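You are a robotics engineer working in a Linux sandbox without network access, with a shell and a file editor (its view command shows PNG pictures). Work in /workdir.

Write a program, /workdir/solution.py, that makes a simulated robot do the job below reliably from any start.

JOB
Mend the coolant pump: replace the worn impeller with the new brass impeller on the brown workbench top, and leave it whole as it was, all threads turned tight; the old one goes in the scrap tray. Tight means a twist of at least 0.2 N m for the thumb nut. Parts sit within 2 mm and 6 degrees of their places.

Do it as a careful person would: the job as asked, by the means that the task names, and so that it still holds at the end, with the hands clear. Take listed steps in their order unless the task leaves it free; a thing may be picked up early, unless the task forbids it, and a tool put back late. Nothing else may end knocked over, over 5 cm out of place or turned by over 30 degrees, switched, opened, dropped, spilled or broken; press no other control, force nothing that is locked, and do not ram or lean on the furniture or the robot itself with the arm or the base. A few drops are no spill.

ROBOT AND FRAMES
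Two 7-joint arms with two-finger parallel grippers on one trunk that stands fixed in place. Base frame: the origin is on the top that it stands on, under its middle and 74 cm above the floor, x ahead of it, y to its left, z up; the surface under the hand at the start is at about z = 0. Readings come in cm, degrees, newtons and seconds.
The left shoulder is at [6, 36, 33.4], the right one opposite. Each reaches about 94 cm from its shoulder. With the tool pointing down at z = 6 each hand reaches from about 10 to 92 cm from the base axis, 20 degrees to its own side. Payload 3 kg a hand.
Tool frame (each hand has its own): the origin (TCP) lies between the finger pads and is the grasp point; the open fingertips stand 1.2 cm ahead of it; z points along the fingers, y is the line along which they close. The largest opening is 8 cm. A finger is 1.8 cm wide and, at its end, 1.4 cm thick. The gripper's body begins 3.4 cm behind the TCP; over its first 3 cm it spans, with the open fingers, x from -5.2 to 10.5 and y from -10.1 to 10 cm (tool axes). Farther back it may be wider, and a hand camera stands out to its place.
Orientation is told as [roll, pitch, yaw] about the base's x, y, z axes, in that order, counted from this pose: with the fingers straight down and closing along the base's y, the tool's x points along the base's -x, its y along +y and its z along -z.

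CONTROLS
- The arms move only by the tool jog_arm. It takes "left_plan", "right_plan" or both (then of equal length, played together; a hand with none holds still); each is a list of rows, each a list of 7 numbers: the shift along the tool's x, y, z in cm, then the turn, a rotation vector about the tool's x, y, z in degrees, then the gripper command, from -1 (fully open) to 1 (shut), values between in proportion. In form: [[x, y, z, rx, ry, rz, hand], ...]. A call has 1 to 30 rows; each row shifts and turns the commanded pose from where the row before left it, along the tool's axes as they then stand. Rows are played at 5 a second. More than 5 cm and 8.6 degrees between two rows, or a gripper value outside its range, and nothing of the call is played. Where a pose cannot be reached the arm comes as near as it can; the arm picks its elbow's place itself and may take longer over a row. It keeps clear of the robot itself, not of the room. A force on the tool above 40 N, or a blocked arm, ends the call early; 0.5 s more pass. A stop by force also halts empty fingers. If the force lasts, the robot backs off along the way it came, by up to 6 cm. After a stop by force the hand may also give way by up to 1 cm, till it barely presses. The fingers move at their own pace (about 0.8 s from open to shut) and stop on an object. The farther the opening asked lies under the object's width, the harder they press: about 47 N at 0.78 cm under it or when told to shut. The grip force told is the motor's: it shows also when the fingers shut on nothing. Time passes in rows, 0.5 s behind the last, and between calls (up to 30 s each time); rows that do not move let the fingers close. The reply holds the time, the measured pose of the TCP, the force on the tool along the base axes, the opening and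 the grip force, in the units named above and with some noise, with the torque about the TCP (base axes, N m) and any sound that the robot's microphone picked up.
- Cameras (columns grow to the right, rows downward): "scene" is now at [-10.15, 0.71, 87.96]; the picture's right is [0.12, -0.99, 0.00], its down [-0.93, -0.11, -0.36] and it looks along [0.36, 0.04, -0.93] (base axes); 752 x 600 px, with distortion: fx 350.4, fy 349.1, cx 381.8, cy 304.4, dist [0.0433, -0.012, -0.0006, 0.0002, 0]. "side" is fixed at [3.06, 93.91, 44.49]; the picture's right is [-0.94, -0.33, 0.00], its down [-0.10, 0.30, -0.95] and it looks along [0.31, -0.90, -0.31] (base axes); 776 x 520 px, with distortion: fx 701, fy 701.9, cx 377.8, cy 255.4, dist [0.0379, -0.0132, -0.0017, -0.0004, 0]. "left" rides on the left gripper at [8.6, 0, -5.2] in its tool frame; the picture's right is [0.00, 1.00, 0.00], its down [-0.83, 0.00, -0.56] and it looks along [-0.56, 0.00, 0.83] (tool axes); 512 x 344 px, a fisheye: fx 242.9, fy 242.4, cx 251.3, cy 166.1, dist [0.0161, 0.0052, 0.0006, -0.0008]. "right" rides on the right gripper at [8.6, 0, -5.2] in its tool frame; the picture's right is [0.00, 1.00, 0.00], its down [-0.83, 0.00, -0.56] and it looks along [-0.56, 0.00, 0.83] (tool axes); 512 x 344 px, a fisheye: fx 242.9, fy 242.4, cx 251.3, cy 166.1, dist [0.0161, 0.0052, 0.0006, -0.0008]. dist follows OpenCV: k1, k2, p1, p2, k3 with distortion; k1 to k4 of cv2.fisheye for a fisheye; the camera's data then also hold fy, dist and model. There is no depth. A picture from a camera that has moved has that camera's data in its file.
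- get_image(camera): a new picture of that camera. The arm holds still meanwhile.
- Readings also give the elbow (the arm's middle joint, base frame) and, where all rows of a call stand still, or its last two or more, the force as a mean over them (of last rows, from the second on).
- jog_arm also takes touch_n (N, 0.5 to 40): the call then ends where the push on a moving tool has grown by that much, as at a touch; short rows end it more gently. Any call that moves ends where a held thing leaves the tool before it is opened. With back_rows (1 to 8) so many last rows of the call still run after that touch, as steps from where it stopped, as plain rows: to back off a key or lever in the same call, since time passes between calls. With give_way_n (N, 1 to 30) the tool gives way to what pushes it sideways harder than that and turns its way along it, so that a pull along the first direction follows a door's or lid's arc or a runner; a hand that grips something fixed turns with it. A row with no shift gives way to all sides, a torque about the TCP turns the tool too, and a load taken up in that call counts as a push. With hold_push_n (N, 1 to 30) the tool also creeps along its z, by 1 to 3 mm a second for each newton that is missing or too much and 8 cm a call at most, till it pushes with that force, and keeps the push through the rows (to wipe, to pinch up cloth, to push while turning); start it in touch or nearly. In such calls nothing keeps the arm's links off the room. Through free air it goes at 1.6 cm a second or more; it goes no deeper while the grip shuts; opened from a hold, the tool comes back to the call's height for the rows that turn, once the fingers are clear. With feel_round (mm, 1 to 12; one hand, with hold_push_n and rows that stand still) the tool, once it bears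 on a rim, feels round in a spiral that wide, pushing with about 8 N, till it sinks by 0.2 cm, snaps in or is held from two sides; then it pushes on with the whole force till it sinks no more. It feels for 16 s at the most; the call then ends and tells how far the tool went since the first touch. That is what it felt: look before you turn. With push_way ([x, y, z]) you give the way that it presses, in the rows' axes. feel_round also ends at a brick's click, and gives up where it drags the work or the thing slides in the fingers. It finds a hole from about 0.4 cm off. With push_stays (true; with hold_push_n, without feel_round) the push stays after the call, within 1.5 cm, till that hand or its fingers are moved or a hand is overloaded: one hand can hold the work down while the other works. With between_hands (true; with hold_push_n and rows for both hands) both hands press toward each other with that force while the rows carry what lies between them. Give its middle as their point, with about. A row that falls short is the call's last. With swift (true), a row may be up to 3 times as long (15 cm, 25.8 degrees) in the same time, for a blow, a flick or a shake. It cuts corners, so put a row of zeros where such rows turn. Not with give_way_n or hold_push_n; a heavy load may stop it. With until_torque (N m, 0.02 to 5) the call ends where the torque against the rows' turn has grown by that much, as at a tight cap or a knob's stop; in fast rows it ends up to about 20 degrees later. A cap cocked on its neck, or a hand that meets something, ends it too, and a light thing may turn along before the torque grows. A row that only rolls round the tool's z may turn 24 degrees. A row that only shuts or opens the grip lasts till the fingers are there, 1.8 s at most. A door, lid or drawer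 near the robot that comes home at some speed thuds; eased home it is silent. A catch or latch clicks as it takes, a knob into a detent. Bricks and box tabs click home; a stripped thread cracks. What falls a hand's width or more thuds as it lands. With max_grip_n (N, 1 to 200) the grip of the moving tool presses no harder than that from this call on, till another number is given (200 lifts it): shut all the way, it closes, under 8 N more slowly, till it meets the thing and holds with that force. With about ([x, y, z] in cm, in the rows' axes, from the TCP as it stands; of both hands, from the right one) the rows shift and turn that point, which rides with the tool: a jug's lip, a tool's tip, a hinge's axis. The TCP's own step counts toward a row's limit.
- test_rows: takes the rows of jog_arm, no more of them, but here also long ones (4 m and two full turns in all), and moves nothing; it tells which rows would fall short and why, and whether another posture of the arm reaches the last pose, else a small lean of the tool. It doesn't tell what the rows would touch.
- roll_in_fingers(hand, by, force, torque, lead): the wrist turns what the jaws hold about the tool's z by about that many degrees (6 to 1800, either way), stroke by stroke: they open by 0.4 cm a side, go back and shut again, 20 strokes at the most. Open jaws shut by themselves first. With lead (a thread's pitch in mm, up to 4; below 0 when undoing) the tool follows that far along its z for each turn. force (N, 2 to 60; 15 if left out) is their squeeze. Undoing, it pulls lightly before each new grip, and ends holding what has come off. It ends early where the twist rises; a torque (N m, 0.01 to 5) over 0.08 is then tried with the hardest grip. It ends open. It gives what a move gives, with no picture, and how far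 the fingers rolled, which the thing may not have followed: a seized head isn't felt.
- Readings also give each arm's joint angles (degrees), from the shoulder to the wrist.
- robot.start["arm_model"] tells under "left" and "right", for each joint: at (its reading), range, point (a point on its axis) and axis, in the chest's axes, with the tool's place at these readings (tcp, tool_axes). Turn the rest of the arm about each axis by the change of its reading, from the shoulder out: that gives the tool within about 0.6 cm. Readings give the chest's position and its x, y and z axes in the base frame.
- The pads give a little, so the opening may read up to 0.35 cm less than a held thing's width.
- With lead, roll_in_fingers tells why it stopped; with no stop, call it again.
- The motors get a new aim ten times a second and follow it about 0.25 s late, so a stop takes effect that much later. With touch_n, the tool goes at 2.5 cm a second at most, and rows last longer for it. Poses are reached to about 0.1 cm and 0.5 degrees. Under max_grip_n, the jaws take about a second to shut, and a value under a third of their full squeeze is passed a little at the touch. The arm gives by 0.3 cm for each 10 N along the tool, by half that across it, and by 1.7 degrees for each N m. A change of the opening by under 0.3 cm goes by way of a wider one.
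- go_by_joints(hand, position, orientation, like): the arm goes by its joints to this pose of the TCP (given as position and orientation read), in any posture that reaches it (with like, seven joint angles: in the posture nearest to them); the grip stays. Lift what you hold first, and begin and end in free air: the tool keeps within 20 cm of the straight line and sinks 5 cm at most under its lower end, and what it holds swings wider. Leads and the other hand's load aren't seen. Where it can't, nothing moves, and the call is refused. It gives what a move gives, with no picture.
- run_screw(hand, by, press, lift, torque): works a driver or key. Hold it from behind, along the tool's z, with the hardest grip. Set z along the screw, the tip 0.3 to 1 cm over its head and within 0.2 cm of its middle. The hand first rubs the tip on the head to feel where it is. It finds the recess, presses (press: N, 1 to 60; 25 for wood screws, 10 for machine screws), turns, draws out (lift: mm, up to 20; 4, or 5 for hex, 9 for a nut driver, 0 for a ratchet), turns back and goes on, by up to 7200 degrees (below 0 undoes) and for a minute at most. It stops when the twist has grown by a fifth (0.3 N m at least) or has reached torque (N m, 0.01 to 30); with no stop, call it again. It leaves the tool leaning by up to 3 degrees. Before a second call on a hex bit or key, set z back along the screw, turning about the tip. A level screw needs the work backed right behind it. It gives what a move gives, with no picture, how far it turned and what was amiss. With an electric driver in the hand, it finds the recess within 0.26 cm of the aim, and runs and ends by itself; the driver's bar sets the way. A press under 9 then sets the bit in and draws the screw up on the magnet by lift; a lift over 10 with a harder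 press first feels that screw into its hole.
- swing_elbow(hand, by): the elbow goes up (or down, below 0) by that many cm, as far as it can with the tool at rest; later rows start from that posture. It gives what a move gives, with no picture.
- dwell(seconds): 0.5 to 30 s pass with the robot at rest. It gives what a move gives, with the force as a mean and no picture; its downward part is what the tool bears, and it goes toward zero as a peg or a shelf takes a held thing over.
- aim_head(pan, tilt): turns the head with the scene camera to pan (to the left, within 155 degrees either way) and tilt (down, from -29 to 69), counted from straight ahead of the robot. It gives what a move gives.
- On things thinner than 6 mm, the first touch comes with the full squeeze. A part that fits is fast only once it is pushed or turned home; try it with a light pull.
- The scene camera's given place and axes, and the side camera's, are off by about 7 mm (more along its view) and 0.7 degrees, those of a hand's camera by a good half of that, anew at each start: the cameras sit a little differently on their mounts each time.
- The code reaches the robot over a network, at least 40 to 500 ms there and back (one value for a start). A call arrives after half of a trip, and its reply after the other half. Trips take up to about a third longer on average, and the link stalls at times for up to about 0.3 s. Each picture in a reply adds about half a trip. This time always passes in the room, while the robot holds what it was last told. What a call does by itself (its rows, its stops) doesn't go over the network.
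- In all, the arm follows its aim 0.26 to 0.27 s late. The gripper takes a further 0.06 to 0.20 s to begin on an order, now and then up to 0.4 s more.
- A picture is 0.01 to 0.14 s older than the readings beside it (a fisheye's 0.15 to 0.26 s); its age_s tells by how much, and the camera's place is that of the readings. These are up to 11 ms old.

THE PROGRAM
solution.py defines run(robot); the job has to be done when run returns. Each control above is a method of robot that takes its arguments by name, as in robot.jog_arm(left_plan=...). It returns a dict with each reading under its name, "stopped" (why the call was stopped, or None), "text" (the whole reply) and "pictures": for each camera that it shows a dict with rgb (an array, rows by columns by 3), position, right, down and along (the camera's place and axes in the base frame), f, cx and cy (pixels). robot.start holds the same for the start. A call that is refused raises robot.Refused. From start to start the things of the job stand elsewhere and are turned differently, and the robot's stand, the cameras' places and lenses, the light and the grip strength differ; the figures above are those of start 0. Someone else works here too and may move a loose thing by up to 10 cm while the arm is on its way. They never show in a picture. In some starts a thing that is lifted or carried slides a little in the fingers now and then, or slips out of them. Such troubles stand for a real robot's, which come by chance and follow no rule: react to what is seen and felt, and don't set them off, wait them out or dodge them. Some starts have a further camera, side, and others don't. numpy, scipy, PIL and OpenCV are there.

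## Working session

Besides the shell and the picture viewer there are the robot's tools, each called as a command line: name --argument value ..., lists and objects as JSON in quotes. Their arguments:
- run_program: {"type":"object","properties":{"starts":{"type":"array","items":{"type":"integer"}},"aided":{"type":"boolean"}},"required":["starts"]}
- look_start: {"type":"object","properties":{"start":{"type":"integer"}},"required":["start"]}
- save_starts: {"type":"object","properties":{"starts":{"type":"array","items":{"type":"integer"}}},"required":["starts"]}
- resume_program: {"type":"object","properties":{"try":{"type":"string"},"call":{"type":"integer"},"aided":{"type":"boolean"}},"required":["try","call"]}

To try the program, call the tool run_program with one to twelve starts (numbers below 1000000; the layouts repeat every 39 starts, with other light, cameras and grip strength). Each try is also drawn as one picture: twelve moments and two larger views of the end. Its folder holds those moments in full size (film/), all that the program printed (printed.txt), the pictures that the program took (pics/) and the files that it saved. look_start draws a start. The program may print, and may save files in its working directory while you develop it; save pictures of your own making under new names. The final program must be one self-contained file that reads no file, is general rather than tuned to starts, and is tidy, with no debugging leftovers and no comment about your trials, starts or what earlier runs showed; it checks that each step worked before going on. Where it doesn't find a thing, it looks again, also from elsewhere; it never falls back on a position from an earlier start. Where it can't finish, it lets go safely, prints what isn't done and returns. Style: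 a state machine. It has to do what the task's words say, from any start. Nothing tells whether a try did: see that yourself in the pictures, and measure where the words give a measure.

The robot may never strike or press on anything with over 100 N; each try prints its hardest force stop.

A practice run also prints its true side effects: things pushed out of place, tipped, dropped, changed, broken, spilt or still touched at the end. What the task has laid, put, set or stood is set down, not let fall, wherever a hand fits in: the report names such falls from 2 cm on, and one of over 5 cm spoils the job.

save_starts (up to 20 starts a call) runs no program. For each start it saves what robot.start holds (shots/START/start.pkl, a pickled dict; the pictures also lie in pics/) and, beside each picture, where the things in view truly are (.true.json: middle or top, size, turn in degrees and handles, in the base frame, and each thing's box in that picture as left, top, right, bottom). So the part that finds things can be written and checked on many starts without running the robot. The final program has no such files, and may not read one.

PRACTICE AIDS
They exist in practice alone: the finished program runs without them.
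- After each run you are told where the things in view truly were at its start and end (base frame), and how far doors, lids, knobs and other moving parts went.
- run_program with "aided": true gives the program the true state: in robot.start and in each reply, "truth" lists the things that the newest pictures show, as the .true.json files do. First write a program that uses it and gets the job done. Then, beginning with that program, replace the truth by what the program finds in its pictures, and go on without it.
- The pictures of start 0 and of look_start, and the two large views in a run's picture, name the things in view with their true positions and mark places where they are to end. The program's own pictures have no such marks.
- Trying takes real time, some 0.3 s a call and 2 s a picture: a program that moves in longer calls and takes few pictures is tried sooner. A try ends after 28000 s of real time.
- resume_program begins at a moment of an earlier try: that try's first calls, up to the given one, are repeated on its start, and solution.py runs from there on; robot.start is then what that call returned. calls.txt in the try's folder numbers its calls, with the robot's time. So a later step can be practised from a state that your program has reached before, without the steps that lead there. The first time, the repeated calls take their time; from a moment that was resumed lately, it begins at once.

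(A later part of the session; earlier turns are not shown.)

```bash
cd /workdir; sed -n 1,520p src/d_job.py
```

```text
from c_arm import *
#---


# The job

class Place(Enum):
    PUMP = auto()
    HAND = auto()
    BENCH = auto()
    TRAY = auto()
    LOST = auto()


class State(Enum):
    SURVEY = auto()         # find the pump, and choose the arm that works on it
    MEASURE = auto()        # measure the pump with the hand's camera
    MAP = auto()            # find the new impeller, the tray and free room
    CHOOSE = auto()         # decide on the next step from where the parts are
    UNSCREW = auto()
    INSPECT = auto()        # tell whether an uncovered impeller is the worn one
    LIFT_OFF = auto()
    PARK = auto()
    SCRAP = auto()
    PICK = auto()
    FIT = auto()
    RUN_DOWN = auto()
    TIGHTEN = auto()
    SEARCH = auto()         # look for a part that has fallen or isn't where it was
    RETRIEVE = auto()       # take it up as it lies
    HAND_OVER = auto()      # turn it over by giving it to the other hand
    STAND_UP = auto()       # set it down as upright as can be
    FINISH = auto()
    GIVE_UP = auto()
    DONE = auto()


@dataclass(eq=False)
class Part:
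    kind: Kind
    seat: np.ndarray = None     # the TCP's pose while it is held in its place on the pump
    place: Place = Place.PUMP
    xy: np.ndarray = None       # where it was last seen or put
    yaw: float = 0.0            # the yaw that grips it there as it has to be held
    spot: tuple = None          # where it is to be parked
    lie: np.ndarray = None      # once it was lost: its middle, its axis and the line through its lugs
    hold: np.ndarray = None     # the same in the axes of the hand that holds it
    squint: tuple = (0, 0)      # how far ahead and aside of the spot where it was put the camera sees it
    sag: float = 0.0            # by how much it last touched down too early
    inspected: bool = False
    regrip: bool = False        # it has to be set down and taken anew before it is fitted
    misses: int = 0             # tries to pick it up since it was last held
    yaws: list = None           # of a nut: the range in which the hand can turn it
    turns: float = 0.0          # of a nut: how far it stands above tight

    @property
    def site(self):
        """Where it stands, the height of its foot, and its yaw."""
        on_pump = self.place is Place.PUMP
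        return (self.seat[:2], self.seat[2] - self.kind.grip, self.seat[3]) if on_pump else (self.xy, 0.0, self.yaw)

    def under(self, pose):
        """How it lies if it is gripped as usual in an upright pose."""
        return np.array([pose[:3] - [0, 0, self.kind.perch], [0, 0, 1], at_height(heading(pose[3]), 0)])

    def resting(self, xy, floor, yaw, lean=0.0):
        """The pose in which it rests on a floor at xy while it is held."""
        middle, axis, _ = out_of_tool(upright((0, 0), 0, yaw, lean), self.hold)
        return upright(xy - middle[:2], floor + self.kind.depth(axis[2]) - middle[2], yaw, lean)

    def lies_in_seat(self):
        """Whether it has fallen back into its place on the pump, or a nut onto the start of its thread."""
        middle, axis, _ = self.lie
        above = THREAD_TOP - NUT_SEAT if self.kind is NUT else 0.0
        return axis[2] > 0.98 and length(middle - self.under(self.seat)[0] - [0, 0, above]) < 0.5

    def passes(self, hold):
        """Whether it is upside down in a hold, with room for the other hand's fingers."""
        return hold[1, 2] > 0.94 and (self.kind is not COVER or abs(hold[2, 0]) < 0.8)


def detour(rise):
    """How much remains to be done for a part that is set down with its axis rising by that share."""
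    tilt = np.degrees(np.arccos(np.clip(rise, -1, 1)))
    return np.minimum(tilt / 40, 1.8 + (180 - tilt) / 60)


class Job:
    def __init__(self, robot):
        self.robot = robot
        self.arm, self.other = Arm(robot, 'left'), Arm(robot, 'right')
        self.worker = self.helper = self.scrapper = None
        self.pump = self.pump_yaw = self.port = self.bench = self.tray = None
        self.stack, self.nuts = [], []
        self.part = self.worn = self.new = None
        self.refused = []
        self.tight = False
        self.troubles, self.visits = [], Counter()

    def run(self):
        state = State.SURVEY
        while state is not State.DONE:
            state = self.step(state)

    def step(self, state):
        """Do one state and tell the next. A state that keeps failing or coming back ends the job."""
        key = state, self.part
        self.visits[key] += state is not State.CHOOSE
        if state is not State.GIVE_UP and (self.visits[key] > 12 or self.troubles.count(key) > 4 or len(self.troubles) > 25):
            return State.GIVE_UP
        try:
            return getattr(self, state.name.lower())()
        except (Trouble, self.robot.Refused) as trouble:
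            print(f'{state.name.lower()}: {trouble}')
            self.troubles.append(key)
            if isinstance(trouble, Lost) and self.held:
                self.part.place, self.part.xy = Place.LOST, (self.part.xy + self.arm.pose[:2]) / 2
            if isinstance(trouble, Slid) and self.held:
                self.part.regrip = True
                self.part.hold[0, 2] += 1.0
            if state is State.GIVE_UP:
                return State.DONE
            return State.CHOOSE if self.bench else state

    @property
    def parts(self):
        return list(dict.fromkeys(part for part in self.stack + self.nuts + [self.worn, self.new] if part))

    @property
    def held(self):
        return self.part is not None and self.part.place is Place.HAND

    def standing(self):
        """The parts whose places are known, but for the one that is being worked on."""
        return [part for part in self.parts if part.place is Place.PUMP or part.place is Place.TRAY] + self.lying()

    def lying(self):
        """The parts on the bench, but for the one that is being worked on."""
        return [part for part in self.parts if part.place is Place.BENCH and part is not self.part and part.xy is not None]

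    def scene(self, pan):
        """A picture of the head's camera; once the pump is measured, its plate corrects the camera's place."""
        self.robot.aim_head(pan=pan, tilt=65)
        view = View(self.robot.get_image(camera='scene')['pictures']['scene'])
        if self.stack:
            grid = Grid(self.pump, 17, 0.25)
            outer, plate, inner = (1.0 * in_box(grid.offsets(13), self.pump_yaw, PLATE, extra) for extra in (1, 0, -1))
            edge = grid.match(view.shows('bench', grid.xy, 0.4), outer - 2 * plate + inner)
            view.origin[:2] -= grid.best(edge * grid.within(self.pump, 4))[0] - self.pump
        return view

    def tries(self, state):
        return self.troubles.count((state, self.part))

    def use(self, arm):
        """Let an arm take over from the other."""
        if arm is not self.arm:
            self.arm.swing_round(self.arm.rest)
            self.arm, self.other = arm, self.arm
            arm.swing_round(arm.hub)

    # Getting to know the bench

    def survey(self):
        tries = self.tries(State.SURVEY)
        for arm in (self.arm, self.other):
            arm.move(arm.home + [0, 0, 3 * tries, 0, 0, 0])
        self.pump = spot_pump(self.scene((0, -30, 30)[tries % 3]), Grid((30, 0), 60, 0.5))
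        if self.pump is None:
            raise Trouble('the pump is not to be seen')
        self.other, self.arm = sorted((self.arm, self.other), key=lambda arm: length(self.pump - arm.base))
        arm, other = self.worker, self.helper = self.arm, self.other
        arm.hub = self.pump - 6 * heading(arm.azimuth(self.pump))
        self.scrapper = arm
        other.rest = other.base + 52 * heading(-140 * other.sign)
        other.swing_round(other.rest)
        return State.MEASURE

    def measure(self):
        arm, tries = self.arm, self.tries(State.MEASURE)
        arm.swing_to(arm.hub)
        views = [arm.look_from(self.pump, 27 + tries, arm.easy_yaw(self.pump) + 25 * arm.sign * tries)]
        found = nut_pair(views[0], self.pump)
        if found is None:
            raise Trouble('the thumb nuts are not to be seen')
        xy, yaw = found[0], arm.easy_yaw(found[0]) + wrap(found[1] - arm.easy_yaw(found[0]), 180)
        for turn, ahead, aside in ((-50, 0, 5), (0, 2, -6), (70, -2, 5)):
            turn, aside = yaw + arm.sign * turn, arm.sign * aside
            views.append(arm.look_from(xy + ahead * heading(turn) + aside * heading(turn + 90), 17 + tries, turn))
        self.pump, self.pump_yaw, mount, agreement = adjust(views, xy, yaw)
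        if agreement < 0.5:
            raise Trouble('the views of the pump do not agree')
        arm.mount = mount
        sides = self.pump + PORT * heading(self.pump_yaw + np.array([-90, 90]))
        self.port = max(sides, key=lambda side: sum(view.shows('brass', Grid(side, 1, 0.1).xy, 1.3).sum() for view in views))
        askew = self.pump_yaw + 35 * arm.sign       # lets the hand's body pass between the studs
        self.stack = [Part(kind, upright(self.pump, foot + kind.grip, self.pump_yaw if kind is COVER else askew), xy=self.pump)
                      for kind, foot in STACK]
        studs = self.pump + STUD * heading(self.pump_yaw + np.array([0, 180]))
        self.nuts = [Part(NUT, upright(xy, NUT_SEAT + NUT.grip, askew), xy=xy) for xy in studs]
        self.new = Part(IMPELLER, place=Place.BENCH)
        return State.MAP

    def overview(self, tries=0):
        """Take the hand out of the head's view, and look at the bench; each try looks from elsewhere."""
        arm = self.arm
        pan, way = ((0, 1.0), (-20, 0.5), (20, 0.0))[tries % 3]
        xy = arm.hub + way * (arm.home[:2] - arm.hub)
        arm.swing_to(xy)
        view = self.scene(float(bearing(self.pump)) / 2 + pan)
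        arm.swing_to(arm.hub)
        return view

    def draw_map(self, view):
        loose = [(part.kind, part.xy) for part in self.parts if part.place is Place.BENCH]
        self.bench = Bench(view, self.pump, self.pump_yaw, self.tray, loose)
        xy = self.free_places(shared=True)
        room = self.bench.grid.gap(self.bench.tall, [(0, 0, 0)], xy)
        self.helper.hub = xy[np.argmax(np.minimum(room, 14) + 0.3 * np.minimum(length(xy - self.helper.base), 42))]
        for part in self.parts:
            part.spot = None

    def open_way(self, xy):
        """Whether the hand gets from the pump to a place without rising over something."""
        return self.bench.grid.gap(self.bench.unknown, [(0, 0, 4)], np.linspace(self.pump + 0 * xy, xy, 15)).min(0) > 0

    def free_places(self, shared):
        """Places round the pump that are easy to get to, for the worker or for both arms."""
        xy = Grid(self.pump.round(), 40, 1.5).xy.reshape(-1, 2)
        xy = xy[self.worker.spans(xy) & (xy[:, 0] > 9) & self.open_way(xy)]
        return xy[self.helper.spans(xy) & (length(xy - self.worker.rest) > 22)] if shared else xy

    def find_tray(self):
        """Look round from over the hub for the scrap tray."""
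        arm = self.arm
        for turn in (-30, 45, -120, 120):
            view = arm.look_from(arm.hub, LOOKOUT, arm.easy_yaw(arm.hub) + turn * arm.sign)
            tray = spot_tray(view, Grid(self.pump, 50, 0.4))
            if tray:
                return tray
        raise Trouble('the scrap tray is not to be seen')

    def map(self):
        view = self.overview(self.tries(State.MAP))
        self.tray = self.find_tray()
        grid = Grid(self.pump, 55, 0.5)
        allowed = grid.within(self.pump, 42) & ~in_box(grid.xy - self.pump, self.pump_yaw, PLATE)
        for xy in spot_parts(view, grid, IMPELLER, allowed):
            if self.look_for(self.new, xy, LOOKOUT, 6):
                self.draw_map(view)
                return State.CHOOSE
        raise Trouble('the new impeller is not to be seen')

    def look_for(self, part, near, z, reach, yaw=None):
        """Look from above near for a part on the bench, and note its place and turn."""
        arm = self.arm
        view = arm.look_from(near, z, arm.safe_yaw(near) if yaw is None else yaw)
        taken = [other.xy for other in self.lying()]
        xy = locate(view, part.kind, near, reach, taken=taken)
        if xy is None or in_box(xy - self.pump, self.pump_yaw, PLATE):
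            return False
        if part.kind is COVER:
            xy, yaw = lug_line(view, xy, 0.0)
            part.yaw += wrap(yaw - part.yaw, 180)
        elif part.kind is IMPELLER:
            yaw = bore_yaw(view, xy, 0.0) + self.stack[0].seat[3] - self.pump_yaw
            part.yaw += wrap(yaw - part.yaw, 60)
        part.xy = xy - (arm.squint + part.squint) @ arm.level_axes
        return True

    # Deciding

    def choose(self):
        if self.part and self.part.place is Place.LOST:
            return State.SEARCH
        if self.tight and self.worn.place is Place.TRAY:
            return State.FINISH
        if not self.held:
            self.use(self.picker)
        if self.worn is None:
            at_hand = [part for place in (Place.PUMP, Place.HAND) for part in self.stack + self.nuts if part.place is place]
            return self.bring(at_hand[-1], State.PARK)
        waits = self.worn.place is Place.BENCH and self.picker is not self.scrapper
        if self.worn.place is not Place.TRAY and not waits:
            return self.bring(self.worn, State.SCRAP if self.arm is self.scrapper else State.PARK)
        for self.part in self.stack + self.nuts:
            if self.part.place is not Place.PUMP:
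                return self.bring(self.part, State.FIT)
            if self.part.turns > 1:
                return State.RUN_DOWN
        self.part = None
        return State.TIGHTEN

    @property
    def picker(self):
        """The arm that takes up the next part. One that only brings the worn impeller to the tray comes last."""
        return self.scrapper if self.tight else self.worker

    def bring(self, part, goal):
        """The next state on a part's way to the state that puts it away."""
        self.part = part
        if part.place is Place.BENCH:
            return State.PICK
        if part.place is Place.HAND and part.regrip and goal is not State.SCRAP:
            return State.HAND_OVER if part.passes(part.hold) else State.STAND_UP
        if part.place is Place.HAND:
            return goal
        if part.kind is IMPELLER and not part.inspected:
            return State.INSPECT
        return State.UNSCREW if part.kind is NUT else State.LIFT_OFF

    # Taking apart

    def take(self, lie):
        """Note that the hand holds the part; the fingers have drawn it to their middle."""
        part = self.part
        part.place, part.hold, part.misses = Place.HAND, into_tool(self.arm.pose, lie), 0
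        part.hold[0, 1], part.squint = 0.0, (0, 0)

    def surround(self, goal, opening, top):
        """From above a goal, bring the open fingers round a part that reaches up to top."""
        arm = self.arm
        arm.open(opening)
        arm.approach(goal, top + 1.6 - goal[2])
        if arm.lower(goal, 0.3) and arm.pose[2] > goal[2] + 0.25:
            raise Trouble(f'the fingers do not get round the {self.part.kind.name}')
        if arm.pose[2] < goal[2] - 0.08:
            arm.rise(goal[2] - arm.pose[2])

    def grasp(self, goal):
        """Grip an upright part as usual, with the TCP at goal."""
        kind = self.part.kind
        self.arm.travel(goal)
        self.surround(goal, kind.opening, goal[2] - kind.grip + kind.height)
        self.arm.close(kind.width)
        self.take(self.part.under(goal))
        self.part.regrip = False

    def come_to(self, nut):
        """Bring the open fingers round a nut on its stud."""
        arm, xy = self.arm, nut.seat[:2]
        yaws = [np.clip(arm.pose[3], *nut.yaws)] if nut.yaws else arm.safe_yaw(xy) + np.array([0, -30, 30, -60, 60])
        goal = arm.travel(*(upright(xy, nut.seat[2] + PITCH * nut.turns, yaw) for yaw in yaws))
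        nut.yaws = nut.yaws or arm.yaw_range(goal[2])
        arm.open(NUT_PLAY)
        arm.approach(goal, 1.5)
        if arm.lower(goal, 0.3):
            raise Trouble('the fingers do not get round the thumb nut')

    def stroke(self, nut, degrees, force, step=23.0, torque=None):
        """Take a new hold of a nut and turn it, below 0 to do it up. Whether it withstood the torque, and the turn."""
        arm = self.arm
        back = nut.yaws[0 if degrees > 0 else 1] - arm.pose[3]
        rise = nut.seat[2] + PITCH * nut.turns - arm.pose[2]
        arm.grip = arm.grip_for(NUT_PLAY)
        arm.close(NUT.width, force, before=[arm.row()] + arm.turns(back, rise=rise))
        start = arm.pose[3]
        degrees = np.clip(degrees, nut.yaws[0] - start, nut.yaws[1] - start)
        stopped = arm.jog(arm.turns(degrees, step, PITCH * degrees / 360), **({'until_torque': torque} if torque else {}))
        nut.turns = max(0.0, nut.turns + (arm.pose[3] - start) / 360)
        return stopped, abs(arm.pose[3] - start)

    def unscrew(self):
        arm, nut = self.arm, self.part
        self.come_to(nut)
        while nut.turns < LOOSE + 4:
            self.stroke(nut, 360, 25)
            if nut.turns > LOOSE - 0.2 and not arm.is_fast():
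                self.take(nut.under(arm.pose))
                nut.turns = 0.0
                arm.jog([arm.row()], max_grip_n=FIRM)
                arm.rise(1.2)
                return State.CHOOSE
        nut.turns = LOOSE - 1
        raise Trouble('the thumb nut does not come off')

    def inspect(self):
        part, arm = self.part, self.arm
        view = arm.look_from(self.pump + 4 * heading(part.seat[3]), CARRY, part.seat[3])
        foot = part.seat[2] - IMPELLER.grip
        disc = self.pump + np.linspace(1.1, 2.2, 12)[:, None, None] * heading(np.arange(0, 360, 5))
        part.inspected = True
        if view.shows('brass', disc, foot + 0.5).mean() < 0.45:
            part.kind, self.worn = WORN, part
            self.new.seat, self.new.inspected = part.seat, True
            self.stack[self.stack.index(part)] = self.new
        elif part is self.stack[0]:
            part.inspected = False
            raise Trouble('neither impeller looks worn')
        return State.CHOOSE

    def lift_off(self):
        self.grasp(self.part.seat)
        self.arm.rise(max(2.0, (STUD_TOP if self.part.kind is COVER else SHAFT_TOP) + 2.2 - self.part.seat[2]))
        return State.CHOOSE

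    def open_to(self, xy, yaws, arm=None):
        """Whether the hand may try a place with these yaws."""
        allowed = (arm or self.arm).winds_to(xy, yaws)
        for place, yaw in self.refused:
            allowed &= (length(xy - place) > 3) | (abs(wrap(yaws - yaw)) > 25)
        return allowed

    def plan_spots(self):
        """Find a spot for the held part that leaves room for all that may follow."""
        arm = self.arm
        waiting = [part for part in self.stack + self.nuts if part.place is Place.PUMP and self.worn is None]
        parts = sorted(set(waiting + [self.part]), key=lambda part: (-part.kind.height, self.parts.index(part)))
        xy = Grid(self.pump.round(), 36, 1.0).xy.reshape(-1, 2)
        xy = xy[arm.spans(xy) & (xy[:, 0] > 9) & (length(xy - self.pump) < 30)]
        yaws = self.pump_yaw + np.arange(-180, 181, 15)
        allowed = self.open_to(xy[:, None], yaws)
        shared = allowed & self.helper.spans(xy)[:, None]
        lowest = self.worn or self.stack[0]
        lying = [(part.kind, part.xy, self.grip_yaws(part)[0][0]) for part in self.lying()]
        for parts in (parts, [self.part]):
            wishes = [(part.kind, shared if part is lowest else allowed) for part in parts]
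            spots = self.bench.arrange(wishes, xy, yaws, lying)
            if spots:
                for part, spot in zip(parts, spots):
                    part.spot = spot
                return
        raise Trouble('there is no room on the bench')

    def set_down(self, goal, give=0.8):
        """Lower the held part to goal, or by give further if it doesn't rest yet, and let go.

        One that touches down early in two places has slid down in the fingers.
        """
        arm, part = self.arm, self.part
        early = arm.pose[2] - goal[2] if arm.lower(goal + [0, 0, 1.0, 0, 0, 0], 0.5) else 0.0
        if early and not (early < 2.5 and abs(early - part.sag) < 0.5):
            part.sag = early
            self.refused.append((goal[:2], goal[3]))
            raise Trouble(f'the {part.kind.name} does not come to rest where it should')
        if not early:
            arm.lower(goal - [0, 0, give, 0, 0, 0], 0.2)
        part.xy, part.yaw = out_of_tool(arm.pose, part.hold)[0, :2], arm.pose[3]
        arm.open(arm.reading('finger_gap') + 1.4)
        part.place = Place.LOST     # until it is seen

    def park(self):
        arm, part = self.arm, self.part
        if self.troubles[-1:] == [(State.PARK, part)]:
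            self.draw_map(self.overview())
        for _ in range(12):
            if part.spot is None:
                self.plan_spots()
            goal = arm.reach_first([part.resting(part.spot[0], 0.0, part.spot[1])])
            if goal is not None:
                break
            self.refused.append(part.spot)
            part.spot = None
        else:
            raise Trouble('no free spot is in reach')
        self.set_down(goal)
        put = part.xy
        if self.look_for(part, put, CARRY, 1.0, part.yaw) and length(part.xy - put) < 0.6:
            part.place, part.xy, part.squint = Place.BENCH, put, arm.level_axes @ (part.xy - put)
        return State.CHOOSE

    def tray_poses(self):
        """Poses that stand the worn impeller in the tray: first upright ones, then such that lean to reach it."""
        arm, (middle, tray_yaw) = self.arm, self.tray
        distance, sides = length(middle - arm.base), heading(tray_yaw + np.array([0, 90]))
        nearer = (np.clip(distance, REACH[0] + 3, REACH[1] - 3) - distance) * heading(arm.azimuth(middle))
        away = -heading(bearing(arm.obstacle(middle)))
        play = np.maximum(np.array(TRAY) - 3.0 - arm.reading('finger_gap') / 2, 0)
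        places = [middle + np.clip(sides @ shift, -play, play) @ sides for shift in (nearer, nearer / 3 + away)]
        yaws = arm.safe_yaw(middle) + np.array(sorted(range(-330, 331, 30), key=abs))
        return [self.worn.resting(xy, TRAY_FLOOR, yaw, lean)
                for lean in (0, 8, -8, 16, -16, 24) for xy in places for yaw in yaws[self.open_to(xy, yaws)]
                if arm.suits(xy, yaw, lean) and self.bench.grid.gap(self.bench.fixed, HAND, xy + 0.1 * lean * heading(yaw), yaw) > 0.3]

    def scrap(self):
        arm = self.arm
        leave_it = arm is self.worker and self.helper.spans(self.tray[0]) and not arm.spans(self.tray[0])
        goal = None if leave_it else arm.reach_first(self.tray_poses())
        if goal is None:
            if arm is self.helper:
                raise Trouble('neither arm reaches the scrap tray')
            self.scrapper = self.helper
            return State.CHOOSE
        expected = self.tray[0]
        self.tray = spot_tray(arm.look(), Grid(expected, 22, 0.25)) or self.find_tray()
        if length(self.tray[0] - expected) > 1.0 or length(arm.pose[:2] - goal[:2]) > 1.5:
            raise Trouble('the scrap tray is not where it was')
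        self.set_down(goal)
        arm.travel(goal)
        if locate(arm.look(), WORN, self.worn.xy, 2.0, TRAY_FLOOR) is not None:
            self.worn.place = Place.TRAY
        return State.CHOOSE

    # Putting together

    def solid(self, but):
        """Where the bench is taken up by anything but one part."""
        return np.any([self.bench.blocked] + [self.bench.grid.paint(body(part.kind), part.xy, part.yaw)
                                              for part in self.lying() if part is not but], 0)

    def grip_room(self, part, tall, solid, xy, yaws):
        """How much room the hand has to grip a part on the bench as usual."""
        grid = self.bench.grid
        room = np.minimum(grid.gap(tall, HAND, xy, yaws), grid.gap(solid, fingers(part.kind), xy, yaws))
        return np.where(self.picker.winds_to(xy, yaws), room, -np.inf)

    def grip_yaws(self, part):
        """The yaws at which a part on the bench can be gripped, the best first, and whether the hand has room there.

        The robot keeps clear of its post by itself.
        """
        yaws = part.yaw + part.kind.period * np.arange(-12, 13)
        room, leeway = (self.grip_room(part, tall, self.solid(part), part.xy, yaws)
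                        for tall in (self.bench.tall, self.bench.foreign))
        order = np.argsort(0.001 * abs(yaws - part.yaw) - np.minimum(room, 0.7))
        return yaws[order], leeway[order] > -0.5

    def pick(self):
        arm, part, expected = self.arm, self.part, self.part.xy
        part.place = Place.LOST     # until it is seen
```

```bash
cd /workdir; sed -n 520,870p src/d_job.py
```

```text
        part.place = Place.LOST     # until it is seen
        part.misses += 1
        yaws, roomy = self.grip_yaws(part)
        yaw = next((yaw for yaw in yaws[roomy][:8] if any(arm.routes(upright(part.xy, part.kind.grip, yaw)))), None)
        if yaw is None:
            raise Trouble(f'the {part.kind.name} cannot be gripped as usual')
        if not self.look_for(part, expected, CARRY, 3, yaw):
            raise Trouble(f'the {part.kind.name} is not where it was')
        if arm is self.helper and not arm.squint.any() and length(part.xy - expected) < 1.5:
            arm.squint, part.xy = arm.level_axes @ (part.xy - expected), expected
        turn = wrap(part.yaw - yaw, part.kind.period)
        if length(part.xy - expected) > 1.5 or abs(turn) > 10:
            return State.PICK
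        self.grasp(upright(part.xy, part.kind.grip, yaw + turn))
        return State.CHOOSE

    def fit(self):
        arm, part, kind = self.arm, self.part, self.part.kind
        seat = part.seat.copy()
        if kind is NUT:
            seat[2:4] = THREAD_TOP + NUT.grip, np.clip(arm.pose[3], *part.yaws)
        seat[:3] += part.under(seat)[0] - out_of_tool(seat, part.hold)[0]
        entry = {NUT: STUD_TOP, COVER: STUD_TOP, IMPELLER: SHAFT_TOP}.get(kind, seat[2] - kind.grip + 1.8)
        arm.travel(seat)
        part.regrip = True
        arm.approach(seat, entry + kind.grip + 0.6 - seat[2])
        arm.lower(seat - [0, 0, 0.2, 0, 0, 0], 0.25)
        play = 0.35 if kind is NUT else 0.2
        for turn in (0,) if kind is NUT else (0, 9, -18):
            if turn and arm.pose[2] > seat[2] + play:
                arm.press(12, turn if kind is not COVER else turn / 6)
            if not turn or arm.pose[2] > seat[2] + play:
                arm.press(int(4 + 4 * (arm.pose[2] - seat[2])))
        if kind is NUT and arm.pose[2] > seat[2] + play:
            arm.feel_in()
        height = arm.pose[2] - seat[2]
        if abs(height) > play and not (kind is NUT and arm.is_fast()):
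            arm.rise(2.0)
            raise Trouble(f'the {kind.name} stays {height:.1f} cm above its seat')
        if kind is IMPELLER:
            self.centre_on_shaft()
        arm.open(kind.opening - 0.4)
        part.place, part.regrip = Place.PUMP, False
        part.turns = LOOSE if kind is NUT else 0.0
        return State.CHOOSE

    def centre_on_shaft(self):
        """Turn the held impeller to the middle of the play that it has on the shaft."""
        arm, ends = self.arm, []
        for turn in (15, -24):
            arm.jog(arm.turns(turn, 1.5), until_torque=0.07)
            ends.append(arm.pose[3])
        arm.jog(arm.turns(np.mean(ends) - arm.pose[3], 2))

    def run_down(self):
        """Screw a nut on until it is within a turn of the cover, so that the cover is drawn down evenly."""
        nut = self.part
        if length(self.arm.pose[:3] - nut.seat[:3]) > 1:
            self.come_to(nut)
        while nut.turns > 1:
            self.stroke(nut, -360 * (nut.turns - 0.9), 10)
        self.arm.open(NUT_PLAY)
        return State.CHOOSE

    def turn_until(self, nut, torque, step, most):
        """Do a nut up until it withstands a torque; how far it turned."""
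        self.come_to(nut)
        total = 0.0
        while total < most:
            stopped, turned = self.stroke(nut, -30 * step, FIRM, step, torque)
            total += turned
            if stopped:
                self.arm.open(NUT_PLAY)
                return total
        self.arm.open(NUT_PLAY)
        raise Trouble('the thumb nut does not get tight')

    def tighten(self):
        arm = self.arm
        for torque, step, most in ((0.08, 5, 1100), (TIGHTEN, 2, 400)):
            for nut in self.nuts:
                self.turn_until(nut, torque, step, most)
        for nut in self.nuts:
            if self.turn_until(nut, PROOF, 2, 200) > 14:
                raise Trouble('a thumb nut still turned')
            arm.rise(1.8)
            arm.open(1.0)
            arm.lower(upright(nut.seat[:2], NUT_SEAT + NUT.height + 0.7, arm.pose[3]), 0.12)
            height = arm.pose[2] - 1.2 - NUT.height - NUT_SEAT
            arm.rise(1.0)
            if abs(height) > 0.2:
                raise Trouble(f'a thumb nut stands {height:.1f} cm too high')
        self.tight = True
        return State.CHOOSE

    # Getting a lost part back

    def lookouts(self):
        """Places from which to look for the lost part, the likeliest first."""
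        part, tries = self.part, self.tries(State.SEARCH)
        yield part.xy + 5 * min(tries, 1) * heading(120 * tries)
        self.use(self.worker)
        grid = Grid(self.pump, 55, 0.5)
        allowed = grid.within(self.pump, 45) & ~in_box(grid.xy - self.pump, self.pump_yaw, PLATE)
        yield from spot_parts(self.overview(tries), grid, part.kind, allowed & self.vacant(at_height(grid.xy, 1.0), 2.5))
        ring = self.pump + 22 * heading(np.arange(0, 360, 90) + 45 * tries)
        yield from sorted(ring, key=lambda xy: length(xy - part.xy))

    @property
    def summit(self):
        """The height at which the next part comes to rest on the pump."""
        feet = [foot for part, (_, foot) in zip(self.stack, STACK) if part.place is not Place.PUMP]
        return min(feet, default=NUT_SEAT)

    def vacant(self, points, apart=1.3):
        """Whether the middle of the lost part can be at these points: on the bench or the pump, and in no other thing.

        The helper's camera is less exact, so it only looks where the worker doesn't get to.
        """
        kind, xy, z = self.part.kind, points[..., :2], points[..., 2]
        distance, ground = length(xy - self.pump), self.bench.grid.read(self.bench.heights, xy)
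        lowest = np.select([distance < 2, distance < 3.5], [self.summit, HOUSING_TOP], 0.0) + kind.height / 2 - 0.3
        free = (z > lowest) & (z > ground - 2.5) & ((z < 4.2) | (distance < 8))
        free &= (length(points - at_height(self.port, 1.3)) > 2.1) & (length(xy) > POST[-1][0])
        for part in self.standing():
            place, foot, _ = part.site
            offset = points - at_height(place, foot + part.kind.height / 2)
            if part.kind.tubes == kind.tubes and (kind is NUT or part.place is not Place.PUMP):
                free &= (length(offset[..., :2]) > kind.radius + 0.8) | (abs(offset[..., 2]) > 3.5)
            if part.place is not Place.PUMP:
                free &= length(offset) > apart
        return free if self.arm is self.worker else free & ~self.worker.spans(xy, REACH[1])

    def views_round(self, xy, z):
        """Views of a place from three sides."""
        self.use(self.worker if length(xy - self.worker.base) < REACH[1] + 10 else self.helper)
        easy = self.arm.easy_yaw(xy)
        yaw = np.clip(self.arm.safe_yaw(xy), easy - 35, easy + 35)
        return [self.arm.look_from(xy, z, yaw + turn) for turn in (-80, 0, 80)]

    def sighting(self, views, near):
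        """How much speaks for the lost part near a point, and how it lies there.

        On top of the pump it shows less well, and away from the pump there is little to mistake for it.
        """
        kind, slack = self.part.kind, 0.5 * (self.arm is self.helper)
        views = [view for view in views if view.covers(near[:2], near[2], 0.03)] or views
        by_pump = in_box(near[:2] - self.pump, self.pump_yaw, PLATE, kind.radius)
        floors = (0, PLATE_TOP, HOUSING_TOP, self.summit, THREAD_TOP) if by_pump else (TRAY_FLOOR * self.in_tray(near[:2]),)
        middle, axis, score = fit_pose(views, kind, near, self.vacant, floors, slack)
        score += 0.25 * (middle[2] > 4) + 0.15 * (kind is NUT and not by_pump) - 0.5 * slack
        return score, np.array([middle, axis, lug_way(views, middle, axis)])

    def sightings(self):
        """Look from one lookout after the other, and check the likeliest sightings from close by."""
        for near in self.lookouts():
            with suppress(Trouble):
                views = self.views_round(near, LOOKOUT)
                found = [self.sighting(views, point) for point in spot_strays(views, self.part.kind, near, self.vacant, 5)]
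                for score, lie in sorted(found, key=lambda sighting: -sighting[0])[:3]:
                    if score > FAINT:
                        z = max(CARRY + 1, lie[0, 2] + 9) if self.open_way(lie[0, :2]) else LOOKOUT
                        with suppress(Trouble):
                            score, lie = self.sighting(self.views_round(lie[0, :2], z), lie[0])
                        yield score, lie

    def in_tray(self, xy):
        return in_box(xy - self.tray[0], self.tray[1], TRAY, -1.5)

    def search(self):
        part, best = self.part, FAINT
        for score, lie in self.sightings():
            if score > best:
                best, part.lie = score, lie
            if best > SURE:
                break
        if best == FAINT:
            raise Trouble(f'the {part.kind.name} is not to be seen')
        middle, axis, lugs = part.lie
        part.xy = middle[:2]
        if part.kind is COVER:
            part.yaw = bearing(lugs)
        if part is self.worn and self.in_tray(part.xy):
            part.place = Place.TRAY
            return State.CHOOSE
        if part.seat is not None and part.misses < 2 and part.lies_in_seat():
            part.misses += 1
            if part.kind is not NUT:
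                return State.LIFT_OFF
            part.place, part.turns = Place.PUMP, LOOSE
            return State.CHOOSE
        stands = axis[2] > 0.99 and middle[2] < part.kind.height / 2 + 0.3 and self.grip_yaws(part)[1].any()
        if not (stands and part.misses < 3 and self.picker.spans(part.xy, REACH[1]) and self.open_way(part.xy)):
            return State.RETRIEVE
        part.place = Place.BENCH
        for other in self.parts:
            other.spot = None
        return State.CHOOSE

    def relief(self, margin):
        """The heights of everything but the part that is being worked on."""
        grid = Grid(self.pump, 55, 0.2)
        tray = grid.xy - self.tray[0], self.tray[1], TRAY
        shapes = [(in_box(grid.xy - self.pump, self.pump_yaw, PLATE), PLATE_TOP), (in_box(*tray), TRAY_FLOOR),
                  (in_box(*tray) & ~in_box(*tray, -0.6), TRAY_RIM), (grid.paint(HOUSING, self.pump, self.pump_yaw), HOUSING_TOP),
                  (grid.within(self.port, 1.0), 2.0), (grid.within(self.pump, 0.55), SHAFT_TOP)]
        shapes += [(grid.within(nut.seat[:2], 0.3), STUD_TOP) for nut in self.nuts]
        shapes += [(grid.within((0, 0), radius), top) for radius, top in POST]
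        for part in self.standing():
            xy, foot, yaw = part.site
            shapes += [(grid.paint(body(part.kind), xy, yaw), foot + 1.3)]
            shapes += [(grid.within(xy, outer), foot + top) for _, outer, _, top in part.kind.tubes]
        return Relief(grid, self.bench, shapes, margin)

    def grips(self, arm):
        """The ways for an arm to grip the lost part clear of everything else, the best first: pose, width and opening."""
        part, kind, options = self.part, self.part.kind, []
        middle, axis, _ = part.lie
        for margin, play, cramp in ((0.7, 2.2, 0.0), (0.3, 1.2, 0.5)):
            relief = self.relief(margin)
            for yaw, lean in product(self.pump_yaw + np.arange(-355, 360, 10), LEANS):
                pose = upright(middle[:2], middle[2], yaw, lean)
                axes, hold = tool_axes(pose), into_tool(pose, part.lie)
                usual = hold[1, 2] < -0.5
                pinch = kind.grip - 0.5 + 0.6 * abs(hold[1, 0]) if usual else np.mean(kind.tubes[0][2:])
                width = kind.width if usual else 2 * kind.radius
                pose[:3] += (pinch - kind.height / 2) * axis - 0.5 * axes[:, 2]
                if not (arm.suits(pose[:2], yaw, lean) and self.open_to(pose[:2], yaw, arm)):
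                    continue
                lack = max(0.0, 0.15 - pose[2] - relief.clearance(hand_points(width + play) @ axes.T, pose[:2]))
                if lack < 0.65 and (kind is not COVER or abs(hold[2, 1]) < 0.8):
                    work = 0.9 if part.passes(hold) else detour(heading(LEANS - 90) @ hold[1, ::2]).min()
                    cost = work + cramp + lack + 4 * abs(hold[1, 1]) + arm.strain(pose[:2], yaw, lean)
                    options.append((cost, pose + [0, 0, lack, 0, 0, 0], width, width + play))
        return [grip for _, *grip in sorted(options, key=lambda option: option[0])[:60]]

    def retrieve(self):
        part, (middle, axis, _) = self.part, self.part.lie
        height = CARRY if self.open_way(part.xy) else LOOKOUT
        for arm in (self.worker, self.helper):
            for goal, width, opening in self.grips(arm):
                self.use(arm)
                if arm.pose[2] < height - 1:
                    arm.rise(height - arm.pose[2])
                if arm.reach_first([goal]) is None:
                    continue
                self.refused.append((goal[:2], goal[3]))    # unless it works
                self.surround(goal, opening, middle[2] + part.kind.depth(-axis[2]))
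                arm.close(width, tolerance=0.7)
                self.refused.pop()
                self.take(part.lie)
                part.regrip = True
                arm.rise(height - arm.pose[2], give_way_n=4)
                return State.CHOOSE
        raise Trouble(f'the {part.kind.name} lies where no hand can grip it')

    def hand_over(self):
        giver, taker, part = self.arm, self.other, self.part
        try:
            giver.swing_round(giver.hub)
            giver.hold_out(MEETING)
            lie, ahead = out_of_tool(giver.pose, part.hold), tool_axes(giver.pose)[:, 2]
            goal = lie[0] + part.kind.perch * ahead
            taker.swing_round(taker.ready)
            taker.hold_out(goal + 12 * ahead)
            taker.open(part.kind.width + 2.2)
            taker.settle(np.r_[goal + 12 * ahead, taker.pose[3:]])
            giver.jog([giver.row()])
            taker.jog([taker.row(rise=-1.5)] * 5)
            if taker.lower(np.r_[goal, taker.pose[3:]], 0.3) and length(taker.pose[:3] - goal) > 0.5:
                raise Trouble(f'the fingers do not get round the {part.kind.name}')
            taker.close(part.kind.width, tolerance=0.5)
            giver.open(2 * part.kind.radius + 1.6)
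            self.arm, self.other = taker, giver
            lie[1] = ahead
            self.take(lie)
            part.xy = self.arm.hub
        finally:
            if abs(self.other.pose[5]) > 45:
                self.other.jog([self.other.row(rise=1.0)] * 10)
            self.other.swing_round(self.other.ready)
            self.other.swing_round(self.other.rest)
            self.arm.swing_round(self.arm.hub)
        return State.CHOOSE

    def standing_poses(self):
        """Poses that set the held part down with room round it, the best first, and how far the hand stays clear in each."""
        arm, part, grid, options = self.arm, self.part, self.bench.grid, []
        relief, points, solid = self.relief(0.5), hand_points(arm.reading('finger_gap') + 1.4), self.solid(part)
        planned = np.any([solid] + [grid.paint(body(other.kind) + fingers(other.kind), *other.spot) for other in self.parts
                                    if other.spot and other.place is Place.PUMP and self.worn is None], 0)
        places = self.free_places(shared=arm is self.helper or self.scrapper is self.helper and part is self.worn)
        remote = 0.01 * length(places - self.pump) - 0.1 * np.minimum(grid.gap(self.bench.tall, [(0, 0, 0)], places), 11)
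        remote -= sum(0.2 * np.minimum(grid.gap(mask, [(0, 0, part.kind.radius)], places), 4) for mask in (solid, planned))
        best = np.argsort(remote)[:60]
        for yaw, lean in product(self.pump_yaw + np.arange(-360, 360, 15), LEANS):
            usable = best[arm.suits(places[best], yaw, lean) & self.open_to(places[best], yaw, arm)]
            xy, pose = places[usable], part.resting((0, 0), 0.0, yaw, lean)
            _, axis, lugs = out_of_tool(pose, part.hold)
            clear = relief.clearance(pose[:3] + points @ tool_axes(pose).T, xy) - 0.1
            room = grid.gap(solid, body(part.kind), xy, bearing(lugs))
            next_yaws = bearing(lugs) + part.kind.period * np.arange(-6, 7)
            next_grip = self.grip_room(part, self.bench.tall, solid, xy[:, None], next_yaws).max(1)
            cost = detour(axis[2]) + remote[usable] + arm.strain(xy, yaw, lean)
            cost -= np.minimum(clear, 0) + 0.5 * np.minimum(room, 2) + 0.6 * np.clip(next_grip, -1, 1.5)
            options += [(cost[k], pose + np.r_[xy[k], max(0, -clear[k]), 0, 0, 0], np.clip(clear[k], 0, 0.8))
                        for k in np.argsort(cost)[:2] if clear[k] > -1.4 and room[k] > 0.2]
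        return [option for _, *option in sorted(options, key=lambda option: option[0])[:60]]

    def stand_up(self):
        arm = self.arm
        for goal, give in self.standing_poses():
            if arm.reach_first([goal]) is not None:
                self.set_down(goal, give)
                arm.rise(3.0)
                if goal[4]:
                    arm.swing_round(arm.hub)
                return State.CHOOSE
        raise Trouble('there is no room on the bench')

    # Ending

    def finish(self):
        with suppress(Trouble, self.robot.Refused):
            self.arm.withdraw()
        print('The pump is mended, and the worn impeller lies in the scrap tray.')
        return State.DONE

    def give_up(self):
        arm = self.arm
        undone = [f'the {name} is not on the pump' for name in dict.fromkeys(
            part.kind.name for part in self.stack + self.nuts if part.place is not Place.PUMP)]
        if self.worn is None or self.worn.place is not Place.TRAY:
            undone.append('the worn impeller is not in the scrap tray')
        if not self.tight:
            undone.append('the thumb nuts are not known to be tight')
        print(f'Not done: {"; ".join(undone)}.')
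        if self.held:
            with suppress(Trouble, self.robot.Refused):
                self.stand_up()
        if self.held:
            arm.lower(np.r_[arm.pose[:2], 1.0, arm.pose[3:]], 0.2)
        arm.open(arm.reading('finger_gap') + 1)
        arm.rise(max(0.0, LOOKOUT - arm.pose[2]))
        return State.DONE


def run(robot):
    Job(robot).run()
```

```bash
cd /workdir; sed -n 1,150p src/a_vision.py; cat src/b_bench.py
```

```text
"""Mend the coolant pump: take it apart, change the worn impeller for the new one, and put it together again.

Lengths are in cm and angles in degrees. A yaw is the direction in which the hand's side without the camera points.
"""
import re
from collections import Counter
from contextlib import suppress
from dataclasses import dataclass, replace
from enum import Enum, auto
from functools import cache
from itertools import product

import cv2
import numpy as np
from scipy.ndimage import gaussian_filter1d
from scipy.optimize import least_squares
from scipy.spatial.transform import Rotation

STUD = 5.2                  # from the shaft to either stud
PORT = 5.7                  # from the shaft to the brass port at the pump's side
STUD_TOP = 9.1
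SHAFT_TOP = 6.1
SHAFT_WIDTH = 1.1
HOUSING_TOP = 2.2
NUT_SEAT = 7.9              # foot of a tight nut
THREAD_TOP = 8.5            # foot of a nut that rests on the start of its thread
PITCH = 0.1
LOOSE = (THREAD_TOP - NUT_SEAT) / PITCH     # turns from there to tight
PLATE = (8.5, 7.5)          # half sizes of the pump's plate, along and across the line of the studs
PLATE_TOP = 0.55
TRAY = (6.5, 5.0)           # half sizes of the scrap tray
TRAY_FLOOR = 0.4
TRAY_RIM = 3.0
CARRY = 13.5                # height of the TCP at which a held part passes over the pump
LOOKOUT = 30.0              # height of the TCP for a wide look
HIGH = 42.0                 # height of the TCP at which the whole arm passes over everything
REACH = (31.0, 77.0)        # from an arm's base, with the fingers pointing down
EASY_REACH = 68.0           # up to here the elbow stays high
LEANS = np.arange(-30, 51, 10)      # with which the hand's body stays off the bench; above 0 its camera goes up
MEETING = (42.0, 0.0, 45.0)         # where one hand gives a part to the other
FAINT, SURE = 0.35, 0.55            # how well a lost part has to fit the views: at least, and to end the search
NUT_PLAY = 3.6              # opening at which the fingers turn freely round a nut
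FIRM = 60                   # N, more than the gripper has
TIGHTEN = 0.32              # N m to which a nut is turned
PROOF = 0.27                # N m that it then has to stand without turning on


@dataclass(frozen=True)
class Kind:
    """What a kind of part looks like and how it is held. Heights count from its foot."""
    name: str
    tubes: tuple            # (inner radius, outer radius, bottom, top) of what it is made of, the widest first
    rings: tuple            # (radius, height) of the round edges that are plainest from above
    face: tuple             # colour, inner radius, outer radius and height of its coloured face
    grip: float             # height of the TCP while it is held
    width: float            # between the pads
    period: float           # turn after which it is gripped alike

    @property
    def radius(self):
        return self.tubes[0][1]

    @property
    def height(self):
        return max(tube[3] for tube in self.tubes)

    @property
    def perch(self):
        return self.grip - self.height / 2

    @property
    def opening(self):
        return self.width + 1.4

    def depth(self, rise):
        """How far it reaches below its middle when its axis rises by that share (1: upright, -1: upside down)."""
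        return np.max([(self.height / 2 - z) * rise + outer * np.sqrt(abs(1 - rise ** 2))
                       for _, outer, *ends in self.tubes for z in ends], 0)


NUT = Kind('thumb nut', ((0.3, 1.33, 0.7, 1.6), (0.3, 0.65, 0, 0.7)),
           ((1.32, 1.6),), ('brass', 0.5, 1.3, 1.5), 1.75, 2.62, 30)
COVER = Kind('cover', ((0, 2.85, 0, 1.3), (0, 1.7, 1.3, 2.6)),
             ((1.7, 2.3), (2.85, 1.3)), ('teal', 2.0, 2.8, 1.3), 1.7, 5.65, 180)
CHAMBER = Kind('chamber', ((2.65, 2.87, 0, 2.2), (0.62, 2.62, 2.1, 2.5)),
               ((0.62, 2.5), (2.87, 2.5)), ('shiny', 0.9, 2.4, 2.5), 1.75, 5.73, 30)
IMPELLER = Kind('impeller', ((0.55, 2.35, 0, 0.2), (0.55, 0.93, 0.2, 1.7)),
                ((0.55, 1.7), (2.35, 0.15)), ('brass', 0.0, 2.2, 0.5), 2.2, 1.86, 60)
WORN = replace(IMPELLER, name='worn impeller', rings=((0.55, 1.7), (0.93, 1.7)), face=('rusty', 0.0, 2.2, 0.5), period=30)
STACK = ((IMPELLER, 2.25), (CHAMBER, 2.2), (IMPELLER, 4.45), (CHAMBER, 4.4), (COVER, 6.6))    # kinds and their feet


class Trouble(Exception):
    """A step did not work."""


class Lost(Trouble):
    """The held part has left the fingers."""


class Slid(Trouble):
    """The held part has slid down in the fingers, which have caught it again."""


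class Short(Trouble):
    """The arm has fallen short of a pose."""


# Geometry

def heading(degrees):
    """The level unit vector (or vectors) at an angle."""
    angle = np.radians(degrees)
    return np.stack([np.cos(angle), np.sin(angle)], -1)


def bearing(vector):
    return np.degrees(np.arctan2(vector[..., 1], vector[..., 0]))


def length(vector):
    return np.linalg.norm(vector, axis=-1)


def unit(vector):
    return vector / (length(vector)[..., None] + 1e-9)


def frame(axis):
    """Three unit vectors at right angles, as rows; the last one is along axis."""
    first = unit(np.cross([0.001, 1, 0.002], axis))
    return np.array([first, np.cross(unit(axis), first), unit(axis)])


def wrap(angle, period=360.0):
    return (angle + period / 2) % period - period / 2


def at_height(xy, z):
    xy = np.asarray(xy, float)
    return np.concatenate([xy, np.broadcast_to(z, xy.shape[:-1])[..., None]], -1)


def in_box(xy, yaw, half_sizes, extra=0.0):
    return (abs(xy @ heading(yaw)) < half_sizes[0] + extra) & (abs(xy @ heading(yaw + 90)) < half_sizes[1] + extra)


def placed(discs, xy, yaw):
    """The middles and radii of discs (ahead, aside, radius) that go with a hand, or many, at xy."""
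    ahead, aside, radii = np.array(discs, float).T
from a_vision import *
#---


# Room on the bench

HAND = ((0, -6.8, 3.4), (0, -3.4, 3.4), (0, 3.4, 3.4), (0, 6.8, 3.4), (3.3, 0, 2), (-4, 0, 4), (-7.5, 0, 3.6))
BASES = ((6, -36, 11), (6, 36, 11))
POST = ((3.5, HIGH), (5.8, 2.0))    # radius and height of the robot's post and of its foot
SHADE = 11.5                        # up to this far from its middle, the post hides the bench from the head
STEEP = 2.7     # how steeply unknown things are taken to rise from their edges
HOUSING = ((-2.7, 0, 3.8), (0, 0, 4.0), (2.7, 0, 3.8))
TOWER = ((0, 0, 2.9), (-STUD, 0, 1.4), (-3.5, 0, 1.4), (3.5, 0, 1.4), (STUD, 0, 1.4))


def body(kind):
    """Discs (ahead, aside, radius) that cover a part."""
    return [(0, 0, kind.radius)] + [(ahead, 0, 1) for ahead in (-STUD, -3.7, 3.7, STUD) if kind is COVER]


def fingers(kind):
    return [(0, side * (kind.opening / 2 + 0.7), 1.2) for side in (-1, 1)]


@cache
def hand_points(opening):
    """Points on the front of the fingers, the hand's body, its camera and the wrist, in the tool's axes."""
    def spread(ends, z):
        return np.linspace(*ends, int(np.ptp(ends) / (0.7 if z > -5 else 3)) + 2)

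    inner = opening / 2
    faces = (((-0.9, 0.9), (inner, inner + 1.4), 1.2), ((-1, 1), (inner, inner + 2.4), -1),
             ((-2.4, 2.4), (0, 10.2), -3.4), ((-3.2, 3.2), (0, 10.2), -4.4), ((-5.2, -3.2), (0, 2), -4.55),
             ((7, 9.6), (0, 2), -4.9), ((-6, 6), (0, 6), -11), ((-8, 8), (0, 8), -20))
    return np.array([(x, side * y, z) for xs, ys, z in faces for x, y, side in product(spread(xs, z), spread(ys, z), (-1, 1))])


class Bench:
    """A map of the bench top. What is not known to be bare or low counts as tall."""

    def __init__(self, view, pump, pump_yaw, tray, loose):
        self.grid = grid = Grid((30, 0), 65, 0.5)
        small = np.any([grid.within(xy, 7 if kind is COVER else kind.radius + 1.8) for kind, xy in loose], 0)
        low = in_box(grid.xy - pump, pump_yaw, (PLATE[0] + 1.5, PLATE[1]), 2.5) | in_box(grid.xy - tray[0], tray[1], TRAY, 3)
        bases = grid.paint(BASES, (0, 0), 0)
        self.blocked = (view.share(grid, 'bench', 0, 1, 0) < 0.55) & ~small | in_box(grid.xy - pump, pump_yaw, PLATE)
        self.unknown = self.blocked & ~low
        self.fixed = grid.paint(TOWER, pump, pump_yaw) | bases
        self.tall = self.unknown | self.fixed
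        self.foreign = self.tall & ~grid.within((0, 0), SHADE)
        self.heights = np.minimum(STEEP * grid.distances(~(self.unknown & self.foreign | bases)), LOOKOUT - 2)

    def arrange(self, wishes, xy, yaws, lying):
        """Give each wish (kind, table of allowed places and yaws) a spot, as roomy as can be; None if there is none.

        Lying are the (kind, xy, yaw) of the parts that are on the bench already.
        """
        xy = xy[:, None]
        hand_room = np.minimum(self.grid.gap(self.tall, HAND, xy, yaws), self.grid.gap(self.unknown, [(0, 0, 4)], xy, yaws))
        inward = -length(xy - xy.mean(0))
        for margin in (2.0, 1.5, 1.1, 0.8, 0.5, 0.2):
            for liking in (inward, -xy[..., 0], xy[..., 0], xy[..., 1], -xy[..., 1]):
                spots = self.pack(wishes, xy, yaws, list(lying), margin, np.where(hand_room >= margin, liking, -np.inf))
                if spots:
                    return spots
        return None

    def pack(self, wishes, xy, yaws, lying, margin, liking):
        spots = []
        solid, swept = self.blocked.copy(), self.blocked.copy()
        for kind, allowed in wishes:
            while lying:
                other, *spot = lying.pop()
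                solid |= self.grid.paint(body(other), *spot)
                swept |= self.grid.paint(body(other) + fingers(other), *spot)
            places, turns = np.nonzero(allowed & (liking > -np.inf))
            options = xy[places, 0], yaws[turns]
            roomy = np.minimum(self.grid.gap(swept, body(kind), *options), self.grid.gap(solid, fingers(kind), *options)) >= margin
            if not roomy.any():
                return None
            best = np.argmax(np.where(roomy, liking[places, turns] - 0.01 * abs(yaws[turns] - yaws.mean()), -np.inf))
            spots.append((options[0][best], options[1][best]))
            lying.append((kind, *spots[-1]))
        return spots


class Relief:
    """How high things stand round a place: the bench's unknown things, and some (mask, top), all widened by a margin."""

    def __init__(self, grid, bench, shapes, margin):
        self.grid, self.heights = grid, bench.grid.read(bench.heights, grid.xy)
        for mask, top in shapes:
            self.heights = np.maximum(self.heights, np.float32(top) * (grid.distances(mask) <= margin))

    def clearance(self, points, places):
        """How far some points stay above everything, when they are carried to each of the places."""
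        return (points[:, 2] - self.grid.read(self.heights, np.asarray(places)[..., None, :] + points[:, :2])).min(-1)
```

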